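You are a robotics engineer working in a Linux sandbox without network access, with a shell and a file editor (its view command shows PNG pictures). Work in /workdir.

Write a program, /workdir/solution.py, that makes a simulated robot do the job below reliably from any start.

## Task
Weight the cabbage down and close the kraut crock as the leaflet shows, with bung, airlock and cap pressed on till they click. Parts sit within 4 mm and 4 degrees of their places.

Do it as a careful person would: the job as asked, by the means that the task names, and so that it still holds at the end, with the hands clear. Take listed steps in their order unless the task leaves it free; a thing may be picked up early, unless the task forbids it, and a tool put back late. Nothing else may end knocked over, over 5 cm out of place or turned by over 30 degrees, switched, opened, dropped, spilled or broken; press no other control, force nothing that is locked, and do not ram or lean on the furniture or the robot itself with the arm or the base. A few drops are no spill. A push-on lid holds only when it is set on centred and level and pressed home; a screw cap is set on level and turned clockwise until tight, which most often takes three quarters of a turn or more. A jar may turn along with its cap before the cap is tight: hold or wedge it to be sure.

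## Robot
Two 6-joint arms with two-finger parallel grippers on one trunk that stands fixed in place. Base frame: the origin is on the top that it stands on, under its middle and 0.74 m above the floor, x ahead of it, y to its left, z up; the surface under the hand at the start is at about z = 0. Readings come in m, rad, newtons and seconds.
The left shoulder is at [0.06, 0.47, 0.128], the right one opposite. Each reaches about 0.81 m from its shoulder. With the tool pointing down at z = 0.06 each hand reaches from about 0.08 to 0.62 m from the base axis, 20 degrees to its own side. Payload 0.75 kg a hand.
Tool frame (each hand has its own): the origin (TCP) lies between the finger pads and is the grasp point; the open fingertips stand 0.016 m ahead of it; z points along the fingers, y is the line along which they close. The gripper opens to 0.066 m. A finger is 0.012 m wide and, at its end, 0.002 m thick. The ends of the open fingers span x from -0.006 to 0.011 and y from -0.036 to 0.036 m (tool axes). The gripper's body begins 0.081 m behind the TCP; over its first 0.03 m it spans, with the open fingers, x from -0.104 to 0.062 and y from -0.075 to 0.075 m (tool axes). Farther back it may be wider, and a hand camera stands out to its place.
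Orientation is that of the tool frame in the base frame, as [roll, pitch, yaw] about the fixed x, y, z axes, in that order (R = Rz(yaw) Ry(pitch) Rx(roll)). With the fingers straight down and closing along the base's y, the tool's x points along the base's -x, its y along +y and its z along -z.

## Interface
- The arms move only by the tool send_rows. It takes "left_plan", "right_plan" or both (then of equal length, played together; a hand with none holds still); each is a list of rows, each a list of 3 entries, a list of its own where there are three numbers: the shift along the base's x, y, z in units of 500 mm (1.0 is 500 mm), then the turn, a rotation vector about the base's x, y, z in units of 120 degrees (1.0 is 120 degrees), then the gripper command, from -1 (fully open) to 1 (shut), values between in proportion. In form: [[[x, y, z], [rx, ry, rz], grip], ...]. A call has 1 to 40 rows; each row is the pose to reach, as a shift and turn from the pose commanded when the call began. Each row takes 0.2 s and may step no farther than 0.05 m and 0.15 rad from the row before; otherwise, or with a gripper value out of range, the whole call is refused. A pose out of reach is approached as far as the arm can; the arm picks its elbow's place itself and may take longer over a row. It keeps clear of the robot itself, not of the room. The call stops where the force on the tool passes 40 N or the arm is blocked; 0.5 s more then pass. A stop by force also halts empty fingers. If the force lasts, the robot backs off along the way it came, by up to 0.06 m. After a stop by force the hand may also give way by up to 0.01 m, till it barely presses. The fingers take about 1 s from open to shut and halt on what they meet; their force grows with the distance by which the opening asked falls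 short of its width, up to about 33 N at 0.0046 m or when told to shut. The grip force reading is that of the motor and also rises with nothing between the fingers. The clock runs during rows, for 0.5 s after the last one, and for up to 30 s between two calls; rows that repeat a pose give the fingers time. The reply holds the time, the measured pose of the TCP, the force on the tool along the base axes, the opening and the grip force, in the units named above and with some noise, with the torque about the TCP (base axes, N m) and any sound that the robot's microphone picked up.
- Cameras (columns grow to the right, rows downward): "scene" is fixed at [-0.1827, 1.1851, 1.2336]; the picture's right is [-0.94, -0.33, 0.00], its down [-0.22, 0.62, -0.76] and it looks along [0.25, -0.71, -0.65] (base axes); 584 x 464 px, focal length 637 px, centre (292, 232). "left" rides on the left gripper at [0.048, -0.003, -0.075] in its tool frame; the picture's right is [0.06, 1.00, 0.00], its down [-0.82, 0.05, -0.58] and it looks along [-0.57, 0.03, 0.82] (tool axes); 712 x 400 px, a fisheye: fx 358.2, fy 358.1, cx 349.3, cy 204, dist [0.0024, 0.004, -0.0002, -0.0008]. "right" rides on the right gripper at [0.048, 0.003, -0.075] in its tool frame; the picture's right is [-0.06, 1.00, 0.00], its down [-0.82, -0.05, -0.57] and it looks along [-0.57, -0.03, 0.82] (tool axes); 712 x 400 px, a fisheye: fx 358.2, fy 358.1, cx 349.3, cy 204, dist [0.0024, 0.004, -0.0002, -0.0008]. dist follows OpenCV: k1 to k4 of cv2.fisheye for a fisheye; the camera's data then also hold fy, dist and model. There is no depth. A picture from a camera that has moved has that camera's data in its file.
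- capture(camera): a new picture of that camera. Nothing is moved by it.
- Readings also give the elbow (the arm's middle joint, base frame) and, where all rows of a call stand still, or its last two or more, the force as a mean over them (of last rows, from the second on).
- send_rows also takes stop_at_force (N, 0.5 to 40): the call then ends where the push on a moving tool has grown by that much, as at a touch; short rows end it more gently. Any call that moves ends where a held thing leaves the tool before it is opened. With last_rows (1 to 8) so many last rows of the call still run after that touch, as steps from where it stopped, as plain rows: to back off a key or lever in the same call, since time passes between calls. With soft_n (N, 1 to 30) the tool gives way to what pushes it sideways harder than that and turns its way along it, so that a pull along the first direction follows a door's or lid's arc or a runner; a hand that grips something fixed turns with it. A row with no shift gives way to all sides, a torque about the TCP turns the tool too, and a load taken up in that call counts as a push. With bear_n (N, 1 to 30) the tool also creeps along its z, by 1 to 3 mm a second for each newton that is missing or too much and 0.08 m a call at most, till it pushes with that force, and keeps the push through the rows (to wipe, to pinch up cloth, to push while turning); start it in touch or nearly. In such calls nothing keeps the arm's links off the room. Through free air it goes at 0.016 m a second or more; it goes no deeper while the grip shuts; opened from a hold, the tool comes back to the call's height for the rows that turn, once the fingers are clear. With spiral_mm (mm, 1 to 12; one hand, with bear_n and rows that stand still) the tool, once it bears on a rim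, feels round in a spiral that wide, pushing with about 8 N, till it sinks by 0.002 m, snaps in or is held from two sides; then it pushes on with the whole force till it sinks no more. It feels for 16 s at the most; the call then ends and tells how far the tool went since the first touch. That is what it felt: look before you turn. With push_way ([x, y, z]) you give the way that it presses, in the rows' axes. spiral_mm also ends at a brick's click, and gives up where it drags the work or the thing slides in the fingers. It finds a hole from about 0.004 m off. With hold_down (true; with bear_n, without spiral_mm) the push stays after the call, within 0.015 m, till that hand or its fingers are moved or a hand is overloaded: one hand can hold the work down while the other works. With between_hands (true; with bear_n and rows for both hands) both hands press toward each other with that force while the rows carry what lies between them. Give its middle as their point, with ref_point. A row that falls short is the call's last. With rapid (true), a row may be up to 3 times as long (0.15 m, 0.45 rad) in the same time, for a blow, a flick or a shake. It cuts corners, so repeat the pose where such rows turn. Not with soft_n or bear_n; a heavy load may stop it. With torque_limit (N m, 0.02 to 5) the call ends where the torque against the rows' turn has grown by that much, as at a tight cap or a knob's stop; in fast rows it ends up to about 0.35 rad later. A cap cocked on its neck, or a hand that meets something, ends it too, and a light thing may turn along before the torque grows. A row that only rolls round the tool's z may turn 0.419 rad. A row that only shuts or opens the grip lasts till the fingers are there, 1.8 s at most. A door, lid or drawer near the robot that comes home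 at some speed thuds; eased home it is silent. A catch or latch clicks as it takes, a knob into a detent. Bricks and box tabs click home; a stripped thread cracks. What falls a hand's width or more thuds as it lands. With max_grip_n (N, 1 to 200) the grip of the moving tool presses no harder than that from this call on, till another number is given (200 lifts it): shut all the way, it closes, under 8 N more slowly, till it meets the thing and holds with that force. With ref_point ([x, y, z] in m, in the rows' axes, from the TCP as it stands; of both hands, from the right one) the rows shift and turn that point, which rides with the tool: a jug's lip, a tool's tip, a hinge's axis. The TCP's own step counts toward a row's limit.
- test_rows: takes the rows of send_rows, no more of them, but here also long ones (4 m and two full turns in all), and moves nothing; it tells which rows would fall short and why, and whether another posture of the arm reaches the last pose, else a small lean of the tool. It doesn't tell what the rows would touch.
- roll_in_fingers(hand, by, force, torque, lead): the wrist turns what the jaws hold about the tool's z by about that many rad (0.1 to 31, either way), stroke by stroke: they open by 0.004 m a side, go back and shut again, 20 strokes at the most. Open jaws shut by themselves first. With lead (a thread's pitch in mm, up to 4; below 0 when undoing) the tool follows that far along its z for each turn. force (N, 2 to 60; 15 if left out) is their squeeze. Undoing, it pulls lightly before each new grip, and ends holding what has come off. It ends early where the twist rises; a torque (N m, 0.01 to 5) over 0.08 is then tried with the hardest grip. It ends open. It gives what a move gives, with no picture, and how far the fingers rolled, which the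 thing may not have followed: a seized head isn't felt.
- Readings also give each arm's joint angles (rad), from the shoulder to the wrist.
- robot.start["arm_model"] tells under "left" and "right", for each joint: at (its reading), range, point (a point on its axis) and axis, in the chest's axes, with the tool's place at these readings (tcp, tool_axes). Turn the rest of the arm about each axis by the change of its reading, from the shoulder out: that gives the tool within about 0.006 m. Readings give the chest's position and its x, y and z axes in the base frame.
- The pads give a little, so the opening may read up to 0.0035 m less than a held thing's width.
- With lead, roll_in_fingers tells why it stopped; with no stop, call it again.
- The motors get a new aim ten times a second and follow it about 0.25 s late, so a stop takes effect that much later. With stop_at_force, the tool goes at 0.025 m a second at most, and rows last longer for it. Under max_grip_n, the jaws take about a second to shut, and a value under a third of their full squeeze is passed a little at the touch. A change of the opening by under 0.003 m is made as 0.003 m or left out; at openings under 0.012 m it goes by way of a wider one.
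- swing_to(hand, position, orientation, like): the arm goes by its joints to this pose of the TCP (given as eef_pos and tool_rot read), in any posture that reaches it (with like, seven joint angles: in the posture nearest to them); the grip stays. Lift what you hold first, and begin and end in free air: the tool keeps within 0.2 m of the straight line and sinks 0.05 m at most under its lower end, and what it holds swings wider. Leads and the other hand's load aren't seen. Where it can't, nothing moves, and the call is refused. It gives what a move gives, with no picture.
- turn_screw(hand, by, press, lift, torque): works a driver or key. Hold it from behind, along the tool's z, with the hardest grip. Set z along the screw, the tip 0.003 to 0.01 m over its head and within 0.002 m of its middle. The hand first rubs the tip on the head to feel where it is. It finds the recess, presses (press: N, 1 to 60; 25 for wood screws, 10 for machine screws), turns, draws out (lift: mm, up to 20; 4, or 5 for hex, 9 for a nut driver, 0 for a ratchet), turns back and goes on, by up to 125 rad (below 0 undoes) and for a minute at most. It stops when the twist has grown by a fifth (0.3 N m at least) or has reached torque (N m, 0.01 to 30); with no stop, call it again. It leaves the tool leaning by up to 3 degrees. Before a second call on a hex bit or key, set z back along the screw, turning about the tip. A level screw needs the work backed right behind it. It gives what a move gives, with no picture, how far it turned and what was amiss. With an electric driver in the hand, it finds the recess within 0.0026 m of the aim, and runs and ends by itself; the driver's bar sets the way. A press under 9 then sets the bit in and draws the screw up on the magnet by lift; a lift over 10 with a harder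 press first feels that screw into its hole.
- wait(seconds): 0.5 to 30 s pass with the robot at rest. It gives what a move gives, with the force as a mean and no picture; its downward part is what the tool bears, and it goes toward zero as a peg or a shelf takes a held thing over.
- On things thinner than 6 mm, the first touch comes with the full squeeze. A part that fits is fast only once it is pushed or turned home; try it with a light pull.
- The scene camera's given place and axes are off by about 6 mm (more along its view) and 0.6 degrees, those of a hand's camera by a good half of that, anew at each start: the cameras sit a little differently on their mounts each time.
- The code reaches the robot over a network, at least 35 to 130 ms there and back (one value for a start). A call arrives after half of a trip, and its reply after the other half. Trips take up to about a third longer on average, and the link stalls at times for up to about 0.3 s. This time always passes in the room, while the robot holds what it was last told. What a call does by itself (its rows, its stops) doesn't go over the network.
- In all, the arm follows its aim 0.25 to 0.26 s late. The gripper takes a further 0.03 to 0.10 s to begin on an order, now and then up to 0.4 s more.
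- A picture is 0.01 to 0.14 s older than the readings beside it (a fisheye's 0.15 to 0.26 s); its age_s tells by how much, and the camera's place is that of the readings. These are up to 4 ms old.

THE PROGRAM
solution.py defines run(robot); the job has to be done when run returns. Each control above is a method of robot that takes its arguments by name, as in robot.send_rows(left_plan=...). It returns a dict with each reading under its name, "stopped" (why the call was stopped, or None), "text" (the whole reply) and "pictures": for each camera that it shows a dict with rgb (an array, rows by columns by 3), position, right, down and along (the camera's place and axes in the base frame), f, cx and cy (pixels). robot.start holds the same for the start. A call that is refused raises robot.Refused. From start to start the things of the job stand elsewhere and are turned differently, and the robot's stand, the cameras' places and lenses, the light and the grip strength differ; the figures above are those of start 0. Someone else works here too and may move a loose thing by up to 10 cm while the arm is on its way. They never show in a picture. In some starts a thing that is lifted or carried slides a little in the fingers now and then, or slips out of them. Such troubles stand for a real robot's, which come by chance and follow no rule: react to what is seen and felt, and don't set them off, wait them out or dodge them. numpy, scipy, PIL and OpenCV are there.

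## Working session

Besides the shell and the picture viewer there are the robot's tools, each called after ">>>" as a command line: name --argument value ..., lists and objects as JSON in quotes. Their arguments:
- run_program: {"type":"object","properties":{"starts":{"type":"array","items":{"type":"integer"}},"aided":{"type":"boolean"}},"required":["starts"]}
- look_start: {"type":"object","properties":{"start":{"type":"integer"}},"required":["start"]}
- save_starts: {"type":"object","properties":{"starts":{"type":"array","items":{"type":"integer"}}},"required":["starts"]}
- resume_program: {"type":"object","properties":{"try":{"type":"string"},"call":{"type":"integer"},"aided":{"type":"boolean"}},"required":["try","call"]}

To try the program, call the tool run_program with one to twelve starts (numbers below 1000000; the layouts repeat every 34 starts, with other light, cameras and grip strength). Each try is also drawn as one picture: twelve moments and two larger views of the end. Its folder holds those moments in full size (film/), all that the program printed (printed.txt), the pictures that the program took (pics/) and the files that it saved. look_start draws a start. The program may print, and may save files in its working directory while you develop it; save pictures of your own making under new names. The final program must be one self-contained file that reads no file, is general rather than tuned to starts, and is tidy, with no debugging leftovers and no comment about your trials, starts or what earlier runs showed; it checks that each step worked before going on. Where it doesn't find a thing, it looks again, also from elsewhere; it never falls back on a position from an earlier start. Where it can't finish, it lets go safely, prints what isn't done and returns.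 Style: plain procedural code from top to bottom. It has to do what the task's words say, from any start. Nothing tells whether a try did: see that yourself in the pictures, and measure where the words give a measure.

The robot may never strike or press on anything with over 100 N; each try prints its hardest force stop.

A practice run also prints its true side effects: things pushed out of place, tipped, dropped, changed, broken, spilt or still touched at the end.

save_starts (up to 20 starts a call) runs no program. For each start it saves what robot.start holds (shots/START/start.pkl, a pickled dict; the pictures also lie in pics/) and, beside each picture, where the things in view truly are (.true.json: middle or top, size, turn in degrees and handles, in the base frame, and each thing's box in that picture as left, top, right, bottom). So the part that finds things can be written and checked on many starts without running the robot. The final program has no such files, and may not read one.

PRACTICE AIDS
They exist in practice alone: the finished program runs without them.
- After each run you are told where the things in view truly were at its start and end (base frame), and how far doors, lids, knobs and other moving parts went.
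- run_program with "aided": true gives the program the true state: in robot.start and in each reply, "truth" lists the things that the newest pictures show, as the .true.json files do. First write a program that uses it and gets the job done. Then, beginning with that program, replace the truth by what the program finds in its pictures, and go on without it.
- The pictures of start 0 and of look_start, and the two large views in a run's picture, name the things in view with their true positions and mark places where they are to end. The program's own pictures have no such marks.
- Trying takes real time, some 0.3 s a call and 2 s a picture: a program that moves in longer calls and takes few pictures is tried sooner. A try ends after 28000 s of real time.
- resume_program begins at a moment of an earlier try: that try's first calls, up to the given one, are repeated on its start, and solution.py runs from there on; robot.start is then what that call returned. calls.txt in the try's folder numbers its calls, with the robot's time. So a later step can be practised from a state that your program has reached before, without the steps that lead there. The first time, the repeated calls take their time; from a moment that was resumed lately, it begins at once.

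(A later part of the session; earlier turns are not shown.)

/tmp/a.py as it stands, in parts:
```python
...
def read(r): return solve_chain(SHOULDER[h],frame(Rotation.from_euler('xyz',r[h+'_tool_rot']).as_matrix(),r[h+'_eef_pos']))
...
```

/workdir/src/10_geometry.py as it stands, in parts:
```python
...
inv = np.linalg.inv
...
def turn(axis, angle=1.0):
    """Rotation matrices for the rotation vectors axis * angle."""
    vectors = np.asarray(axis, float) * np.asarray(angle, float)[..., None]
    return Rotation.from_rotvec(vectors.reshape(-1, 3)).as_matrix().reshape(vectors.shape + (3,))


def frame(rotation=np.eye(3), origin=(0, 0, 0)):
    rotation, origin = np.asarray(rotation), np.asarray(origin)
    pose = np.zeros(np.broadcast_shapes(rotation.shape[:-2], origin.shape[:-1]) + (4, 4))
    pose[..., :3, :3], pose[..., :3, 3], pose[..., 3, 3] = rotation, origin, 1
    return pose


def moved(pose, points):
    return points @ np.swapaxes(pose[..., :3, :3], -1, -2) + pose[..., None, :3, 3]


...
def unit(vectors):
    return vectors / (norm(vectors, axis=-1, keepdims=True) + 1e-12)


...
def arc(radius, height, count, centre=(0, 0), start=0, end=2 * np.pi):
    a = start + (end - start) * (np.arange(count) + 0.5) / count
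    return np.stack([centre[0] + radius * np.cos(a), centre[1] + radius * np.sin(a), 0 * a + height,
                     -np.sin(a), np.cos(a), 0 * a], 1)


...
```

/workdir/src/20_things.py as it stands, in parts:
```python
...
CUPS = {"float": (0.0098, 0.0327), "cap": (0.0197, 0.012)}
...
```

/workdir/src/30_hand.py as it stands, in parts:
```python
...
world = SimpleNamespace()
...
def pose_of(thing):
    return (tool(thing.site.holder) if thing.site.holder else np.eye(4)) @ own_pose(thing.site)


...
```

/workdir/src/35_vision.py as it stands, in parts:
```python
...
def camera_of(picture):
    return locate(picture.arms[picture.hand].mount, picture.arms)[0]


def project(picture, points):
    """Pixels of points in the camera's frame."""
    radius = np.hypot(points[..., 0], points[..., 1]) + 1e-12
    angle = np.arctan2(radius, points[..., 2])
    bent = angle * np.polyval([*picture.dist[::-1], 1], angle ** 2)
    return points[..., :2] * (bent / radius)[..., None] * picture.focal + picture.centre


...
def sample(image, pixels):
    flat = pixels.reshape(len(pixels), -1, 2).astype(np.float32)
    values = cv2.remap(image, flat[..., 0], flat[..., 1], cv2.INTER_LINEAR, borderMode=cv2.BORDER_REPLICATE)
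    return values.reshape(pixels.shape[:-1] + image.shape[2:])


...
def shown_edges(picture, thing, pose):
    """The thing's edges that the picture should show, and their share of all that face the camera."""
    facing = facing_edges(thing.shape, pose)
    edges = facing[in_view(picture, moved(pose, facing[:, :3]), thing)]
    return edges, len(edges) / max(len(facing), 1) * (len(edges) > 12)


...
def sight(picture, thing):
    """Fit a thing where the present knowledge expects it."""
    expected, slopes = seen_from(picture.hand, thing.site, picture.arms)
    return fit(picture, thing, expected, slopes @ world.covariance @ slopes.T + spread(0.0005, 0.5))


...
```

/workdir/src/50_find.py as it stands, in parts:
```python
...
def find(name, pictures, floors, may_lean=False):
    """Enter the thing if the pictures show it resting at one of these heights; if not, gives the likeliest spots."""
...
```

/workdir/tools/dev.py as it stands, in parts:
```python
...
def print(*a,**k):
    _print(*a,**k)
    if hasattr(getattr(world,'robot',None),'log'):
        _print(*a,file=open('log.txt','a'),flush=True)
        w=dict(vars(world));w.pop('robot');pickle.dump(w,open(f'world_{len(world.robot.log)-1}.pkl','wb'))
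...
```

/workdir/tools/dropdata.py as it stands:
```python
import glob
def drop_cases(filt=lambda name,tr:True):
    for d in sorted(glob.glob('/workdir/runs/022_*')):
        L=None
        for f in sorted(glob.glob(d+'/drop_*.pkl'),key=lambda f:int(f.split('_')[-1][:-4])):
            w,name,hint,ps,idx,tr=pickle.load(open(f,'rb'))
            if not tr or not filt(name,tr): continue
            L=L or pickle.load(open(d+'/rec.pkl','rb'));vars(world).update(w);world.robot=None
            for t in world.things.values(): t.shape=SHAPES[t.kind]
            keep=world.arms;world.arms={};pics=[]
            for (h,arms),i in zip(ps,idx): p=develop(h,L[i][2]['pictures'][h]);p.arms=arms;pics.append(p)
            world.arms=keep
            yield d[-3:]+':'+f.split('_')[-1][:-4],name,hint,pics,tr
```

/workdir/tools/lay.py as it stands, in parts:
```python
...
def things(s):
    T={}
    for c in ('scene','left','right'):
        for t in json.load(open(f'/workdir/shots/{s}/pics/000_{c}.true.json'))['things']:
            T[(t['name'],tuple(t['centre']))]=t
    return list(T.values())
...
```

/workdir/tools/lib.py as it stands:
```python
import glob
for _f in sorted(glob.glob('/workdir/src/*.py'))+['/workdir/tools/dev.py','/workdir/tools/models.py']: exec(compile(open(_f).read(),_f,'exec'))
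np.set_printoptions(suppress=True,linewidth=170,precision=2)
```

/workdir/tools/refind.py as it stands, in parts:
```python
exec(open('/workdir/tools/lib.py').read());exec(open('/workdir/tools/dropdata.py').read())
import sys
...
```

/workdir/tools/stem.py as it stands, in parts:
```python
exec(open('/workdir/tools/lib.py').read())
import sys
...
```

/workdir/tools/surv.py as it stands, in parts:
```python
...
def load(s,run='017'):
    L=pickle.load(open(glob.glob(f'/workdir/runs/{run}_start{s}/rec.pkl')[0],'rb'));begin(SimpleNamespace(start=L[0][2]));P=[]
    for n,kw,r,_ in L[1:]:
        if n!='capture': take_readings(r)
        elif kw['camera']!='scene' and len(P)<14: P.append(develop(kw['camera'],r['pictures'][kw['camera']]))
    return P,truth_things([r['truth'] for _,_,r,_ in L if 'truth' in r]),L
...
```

```bash
cd /workdir && cat > tools/ends.py <<'E'
exec(open('/workdir/tools/lib.py').read());exec(open('/workdir/tools/dropdata.py').read())
import sys
crops=[];part=int(sys.argv[1]);k=0
for tag,name,hint,pics,tr in drop_cases(lambda n,tr:n in('float','cap')):
    k+=1
    if k%2!=part: continue
    if find(name,pics,[0]): print(tag,name,'missed');continue
    t=world.things[name];o=[]
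    for e,end in enumerate((np.eye(4),frame(turn(X,np.pi),CUPS[name][1]*Z))):
        for p in pics:
            P=inv(camera_of(p))@pose_of(t)@end;fac=unit(P[:3,3])@P[:3,2]
            if fac>0.3 and shown_edges(p,t,inv(camera_of(p))@pose_of(t))[1]>.7:
                s=sight(p,t);P=s.found@end;r=CUPS[name][0]
                wall=project(p,moved(P,arc(r,0,40)[:,:3]));ins=project(p,moved(P,np.vstack([arc(sh*r,0,20)[:,:3] for sh in(.4,.7)])))
                b,dk=np.percentile(sample(p.rgb,wall)[:,0],60),np.percentile(sample(p.rgb,ins)[:,0],25);v=np.log((b+5)/(dk+5));o.append('%d:%.2f@%.1f'%(e,v,fac))
                if tr['tilt']>20:
                    c=wall.mean(0).astype(int);im=cv2.copyMakeBorder(p.rgb,40,40,40,40,0)[c[1]:c[1]+80,c[0]:c[0]+80];im=cv2.resize(im,None,fx=1.5,fy=1.5,interpolation=cv2.INTER_CUBIC);cv2.putText(im,'%.2f'%v,(2,12),0,.45,(255,255,255),1);crops.append(im)
    print(tag,name,tr['tilt'],' '.join(o),flush=True)
pickle.dump(crops,open(f'/tmp/crops{part}.pkl','wb'))
E
export OMP_NUM_THREADS=1 OPENBLAS_NUM_THREADS=1; python tools/ends.py 0 > /tmp/s0.txt 2>&1 & python tools/ends.py 1 > /tmp/s1.txt 2>&1; wait; sort -k2,3 /tmp/s0.txt /tmp/s1.txt; python - <<'E'
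import pickle,numpy as np,cv2
C=pickle.load(open('/tmp/crops0.pkl','rb'))+pickle.load(open('/tmp/crops1.pkl','rb'))
while len(C)%9: C.append(C[0]*0)
cv2.imwrite('/workdir/view/ends.png',np.vstack([np.hstack(C[i:i+9]) for i in range(0,len(C),9)])[:,:,::-1])
E
```

```text
187:208 cap 0 1:-0.02@0.8 1:-0.02@1.0 1:-0.04@0.9 1:-0.01@1.0
188:198 cap 0 1:-0.01@0.8 1:-0.01@0.9 1:-0.06@0.7 1:-0.00@0.9
188:329 cap 0 1:-0.03@0.8 1:-0.00@0.8 1:-0.04@0.7 1:-0.05@0.8
188:402 cap 0 1:-0.03@0.8 1:-0.01@0.9 1:-0.04@0.8 1:-0.05@0.8
190:209 cap 0 1:-0.03@0.9 1:-0.01@0.9 1:-0.04@0.8 1:-0.03@0.8
190:340 cap 0 1:-0.04@0.9 1:-0.03@1.0 1:-0.06@0.7 1:-0.06@0.9
190:417 cap 0 1:-0.06@0.8 1:-0.03@1.0 1:-0.07@0.9 1:-0.04@0.9
191:214 cap 0 1:-0.04@0.8 1:0.00@1.0 1:-0.01@0.9 1:-0.02@0.8
191:328 cap 0 1:-0.01@0.9 1:0.00@1.0 1:0.00@0.9 1:-0.04@0.8
191:404 cap 0 1:-0.02@0.8 1:-0.02@1.0 1:0.00@0.9 1:-0.03@0.7
192:210 cap 0 1:-0.04@0.7 1:-0.03@0.8 1:-0.04@0.8 1:-0.01@0.8
192:342 cap 0 1:-0.02@0.9 1:-0.01@0.9 1:-0.01@0.8 1:-0.04@0.8
192:422 cap 0 1:-0.01@0.9 1:-0.00@0.9 1:-0.06@0.7 1:-0.01@0.8
193:212 cap 0 1:-0.03@0.8 1:-0.02@0.8 1:-0.01@0.9 1:-0.03@0.9
193:340 cap 0 1:0.00@0.9 1:0.00@0.8 1:-0.02@0.8 1:-0.03@0.8
194:212 cap 0 1:-0.02@0.9 1:-0.01@1.0 1:-0.05@0.8 1:-0.06@0.8
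194:339 cap 0 1:-0.01@0.9 1:0.00@1.0 1:-0.02@0.9 1:-0.05@0.7
194:417 cap 0 1:-0.01@0.8 1:-0.04@0.9 1:-0.03@0.9 1:-0.05@0.7
195:193 cap 0 1:-0.05@0.8 1:-0.07@0.8 1:-0.03@0.9 1:-0.04@0.8
195:318 cap 0 1:-0.04@0.9 1:-0.03@0.9 1:-0.02@0.8 1:-0.04@0.9
193:411 cap 180 1:0.48@0.9 1:0.42@0.8 1:0.67@0.9 1:0.71@0.8
195:395 cap missed
187:233 float 0 1:-0.11@0.7 1:-0.12@0.9 1:-0.13@0.8 1:-0.14@0.7
190:238 float 0 1:-0.09@0.8 1:-0.13@0.7 1:-0.11@0.9 1:-0.11@0.9
190:365 float 0 1:-0.13@0.8 1:-0.10@0.9 1:-0.12@0.8 1:-0.10@0.9
190:441 float 0 1:-0.07@0.8 1:-0.07@0.9 1:-0.12@0.8 1:-0.09@0.8
191:238 float 0 1:-0.11@0.9 1:-0.10@0.8 1:-0.08@0.7 1:-0.12@0.7
191:353 float 0 1:-0.09@0.7 1:-0.09@0.9 1:-0.10@0.7 1:-0.11@0.9
191:429 float 0 1:-0.11@0.8 1:-0.11@0.8 1:-0.09@0.8 1:-0.09@0.8
192:238 float 0 1:-0.10@0.8 1:-0.11@0.7 1:-0.11@0.7 1:-0.09@0.8
193:366 float 0 1:-0.12@0.6 1:-0.14@0.6 1:-0.09@1.0 1:-0.10@0.8
193:437 float 0 1:-0.12@0.9 1:-0.11@0.8 1:-0.11@0.8 1:-0.11@0.9
194:237 float 0 1:-0.10@0.8 1:-0.11@0.8 1:-0.11@0.9 1:-0.15@0.9
195:216 float 0 1:-0.12@0.8 1:-0.06@0.8 1:-0.13@0.8 1:-0.09@0.9
188:353 float 89 0:0.46@0.4 0:0.70@0.3
188:418 float 89 0:0.30@0.4 0:0.29@0.6
193:235 float 89 0:0.23@0.5 0:0.25@0.5
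195:343 float 89 1:0.33@0.5 1:0.33@0.3
188:224 float 90 0:0.47@0.6 0:0.36@0.4
192:368 float 90 1:0.49@0.3 1:0.47@0.4
192:447 float 90 0:0.32@0.5 0:0.29@0.4
194:362 float 90 0:0.72@0.5 0:0.78@0.4 1:0.16@0.3 1:0.18@0.4
194:441 float 90 1:0.17@0.5 1:0.18@0.6
195:420 float 90 1:0.62@0.4
```

View /workdir/view/ends.png

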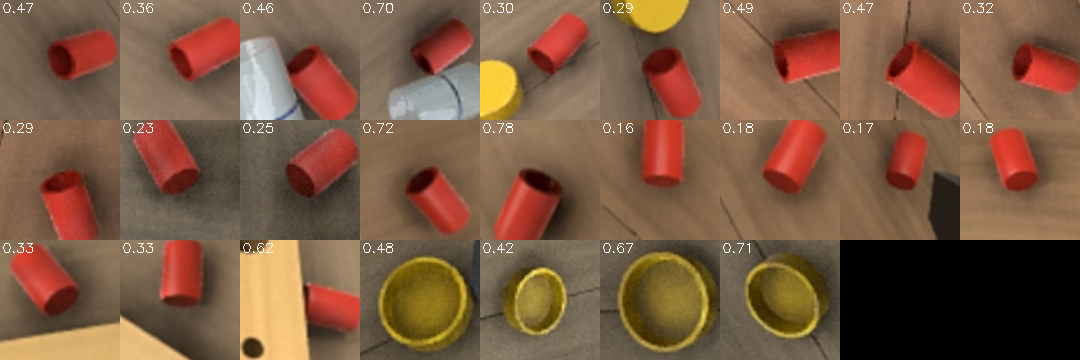

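```bash
cd /workdir && python - <<'E'
s=open('tools/ends.py').read()
s=s.replace("for sh in(.4,.7)","for sh in(.25,.5,.75)").replace("b,dk=np.percentile(sample(p.rgb,wall)[:,0],60),np.percentile(sample(p.rgb,ins)[:,0],25)","b,dk=np.percentile(sample(cv2.GaussianBlur(p.rgb,(0,0),.8),ins)[:,0],(85,15))")
open('tools/ends.py','w').write(s)
E
export OMP_NUM_THREADS=1 OPENBLAS_NUM_THREADS=1; python tools/ends.py 0 > /tmp/s0.txt 2>&1 & python tools/ends.py 1 > /tmp/s1.txt 2>&1; wait; sort -k2,3 /tmp/s0.txt /tmp/s1.txt | awk '$3==0{for(i=4;i<=NF;i++){split($i,a,"[:@]");if(a[2]>m[$2])m[$2]=a[2]};next}{print}END{for(k in m)print "upright max",k,m[k]}'
```

```text
193:411 cap 180 1:0.30@0.9 1:0.31@0.8 1:0.56@0.9 1:0.60@0.8
195:395 cap missed
188:353 float 89 0:0.14@0.4 0:0.61@0.3
188:418 float 89 0:0.12@0.4 0:0.11@0.6
193:235 float 89 0:0.11@0.5 0:0.19@0.5
195:343 float 89 1:0.12@0.5 1:0.13@0.3
188:224 float 90 0:0.18@0.6 0:0.12@0.4
192:368 float 90 1:0.30@0.3 1:0.20@0.4
192:447 float 90 0:0.25@0.5 0:0.23@0.4
194:362 float 90 0:0.26@0.5 0:0.42@0.4 1:0.10@0.3 1:0.09@0.4
194:441 float 90 1:0.07@0.5 1:0.10@0.6
195:420 float 90 1:0.77@0.4
upright max cap 0.02
upright max float 0.05
```

```bash
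cd /workdir && ls -la . src tools exp && wc -l src/*.py
```

```text
.:
total 136
drwxr-xr-x 10 agent agent  4096 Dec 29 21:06 .
drwxr-xr-x 22 root  root   4096 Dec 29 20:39 ..
drwxr-xr-x  2 agent agent  4096 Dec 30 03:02 exp
drwxr-xr-x  2 agent agent  4096 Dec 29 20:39 pics
drwxr-xr-x 85 agent agent  4096 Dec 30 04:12 runs
drwxr-xr-x 36 agent agent  4096 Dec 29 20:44 shots
-rw-r--r--  1 agent agent 89446 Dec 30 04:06 solution.py
drwxr-xr-x  2 agent agent  4096 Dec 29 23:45 src
drwxr-xr-x  3 agent agent  4096 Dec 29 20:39 start0
drwxr-xr-x  3 agent agent  4096 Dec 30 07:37 tools
drwxr-xr-x  2 agent agent  4096 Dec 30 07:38 view

exp:
total 40
drwxr-xr-x  2 agent agent 4096 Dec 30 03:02 .
drwxr-xr-x 10 agent agent 4096 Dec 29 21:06 ..
-rw-r--r--  1 agent agent 2903 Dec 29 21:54 all1.py
-rw-r--r--  1 agent agent 2341 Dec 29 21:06 collect.py
-rw-r--r--  1 agent agent 2532 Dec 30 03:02 drops.py
-rw-r--r--  1 agent agent   93 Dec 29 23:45 full.py
-rw-r--r--  1 agent agent 1533 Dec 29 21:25 press.py
-rw-r--r--  1 agent agent 1109 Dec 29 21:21 selfcol.py
-rw-r--r--  1 agent agent 1424 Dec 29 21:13 stair.py
-rw-r--r--  1 agent agent  388 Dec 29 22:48 surv.py

src:
total 108
drwxr-xr-x  2 agent agent  4096 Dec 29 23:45 .
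drwxr-xr-x 10 agent agent  4096 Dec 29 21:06 ..
-rw-r--r--  1 agent agent  8064 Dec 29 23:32 10_geometry.py
-rw-r--r--  1 agent agent  6446 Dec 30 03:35 20_things.py
-rw-r--r--  1 agent agent  7763 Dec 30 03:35 30_hand.py
-rw-r--r--  1 agent agent 12636 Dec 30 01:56 35_vision.py
-rw-r--r--  1 agent agent 10396 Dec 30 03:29 40_motion.py
-rw-r--r--  1 agent agent  3771 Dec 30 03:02 45_cameras.py
-rw-r--r--  1 agent agent 13002 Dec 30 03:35 50_find.py
-rw-r--r--  1 agent agent  3786 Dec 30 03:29 60_grips.py
-rw-r--r--  1 agent agent  6518 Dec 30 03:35 70_handling.py
-rw-r--r--  1 agent agent 12322 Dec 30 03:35 80_job.py

tools:
total 216
drwxr-xr-x  3 agent agent 4096 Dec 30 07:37 .
drwxr-xr-x 10 agent agent 4096 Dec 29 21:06 ..
drwxr-xr-x  2 agent agent 4096 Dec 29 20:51 __pycache__
-rw-r--r--  1 agent agent  873 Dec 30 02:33 again.py
-rw-r--r--  1 agent agent 3667 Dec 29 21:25 ba.py
-rw-r--r--  1 agent agent 2581 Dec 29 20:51 base.py
-rw-r--r--  1 agent agent  235 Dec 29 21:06 build.py
-rw-r--r--  1 agent agent 2173 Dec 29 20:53 cal1.py
-rw-r--r--  1 agent agent 2655 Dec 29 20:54 cal2.py
-rw-r--r--  1 agent agent 1946 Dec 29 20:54 cal3.py
-rw-r--r--  1 agent agent 2254 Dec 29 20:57 cal4.py
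-rw-r--r--  1 agent agent  718 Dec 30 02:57 calls.py
-rw-r--r--  1 agent agent 1953 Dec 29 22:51 col.py
-rw-r--r--  1 agent agent 1089 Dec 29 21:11 crops.py
-rw-r--r--  1 agent agent 2498 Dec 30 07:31 ctl.py
-rw-r--r--  1 agent agent 1673 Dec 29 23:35 det.py
-rw-r--r--  1 agent agent 4646 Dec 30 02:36 dev.py
-rw-r--r--  1 agent agent  994 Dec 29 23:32 diag.py
-rw-r--r--  1 agent agent 2493 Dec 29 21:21 dims.json
-rw-r--r--  1 agent agent 6414 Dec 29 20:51 dims.py
-rw-r--r--  1 agent agent  745 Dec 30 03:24 dropdata.py
-rw-r--r--  1 agent agent  308 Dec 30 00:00 ed.py
-rw-r--r--  1 agent agent 1340 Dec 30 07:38 ends.py
-rw-r--r--  1 agent agent 2425 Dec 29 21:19 errm.py
-rw-r--r--  1 agent agent  902 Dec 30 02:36 events.py
-rw-r--r--  1 agent agent 2939 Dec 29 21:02 fing.py
-rw-r--r--  1 agent agent 3204 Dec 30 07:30 fric.py
-rw-r--r--  1 agent agent 1443 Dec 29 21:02 handgeo.py
-rw-r--r--  1 agent agent  888 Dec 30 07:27 lagdata.py
-rw-r--r--  1 agent agent  665 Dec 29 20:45 lay.py
-rw-r--r--  1 agent agent  217 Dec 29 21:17 lib.py
-rw-r--r--  1 agent agent 1010 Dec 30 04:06 lint.py
-rw-r--r--  1 agent agent  186 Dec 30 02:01 mem.sh
-rw-r--r--  1 agent agent 4581 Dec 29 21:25 models.py
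-rw-r--r--  1 agent agent  908 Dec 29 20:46 mont.py
-rw-r--r--  1 agent agent 1610 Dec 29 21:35 plan0.py
-rw-r--r--  1 agent agent 1846 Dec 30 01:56 plan1.py
-rw-r--r--  1 agent agent  689 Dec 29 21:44 raw.py
-rw-r--r--  1 agent agent  879 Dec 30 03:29 refind.py
-rw-r--r--  1 agent agent 1077 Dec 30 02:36 rep.py
-rw-r--r--  1 agent agent 2466 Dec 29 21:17 replay.py
-rw-r--r--  1 agent agent 1942 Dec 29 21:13 sag.py
-rw-r--r--  1 agent agent 1450 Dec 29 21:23 sc.py
-rw-r--r--  1 agent agent  487 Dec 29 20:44 sheet.py
-rw-r--r--  1 agent agent  590 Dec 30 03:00 snaps.py
-rw-r--r--  1 agent agent 1377 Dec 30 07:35 stem.py
-rw-r--r--  1 agent agent 1929 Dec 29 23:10 surv.py
-rw-r--r--  1 agent agent 1695 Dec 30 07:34 truthchk.py
-rw-r--r--  1 agent agent 5200 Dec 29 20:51 vis.py
-rw-r--r--  1 agent agent  799 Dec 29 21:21 wall.py
  192 src/10_geometry.py
  101 src/20_things.py
  183 src/30_hand.py
  244 src/35_vision.py
  224 src/40_motion.py
   79 src/45_cameras.py
  247 src/50_find.py
   68 src/60_grips.py
  151 src/70_handling.py
  281 src/80_job.py
 1770 total
```

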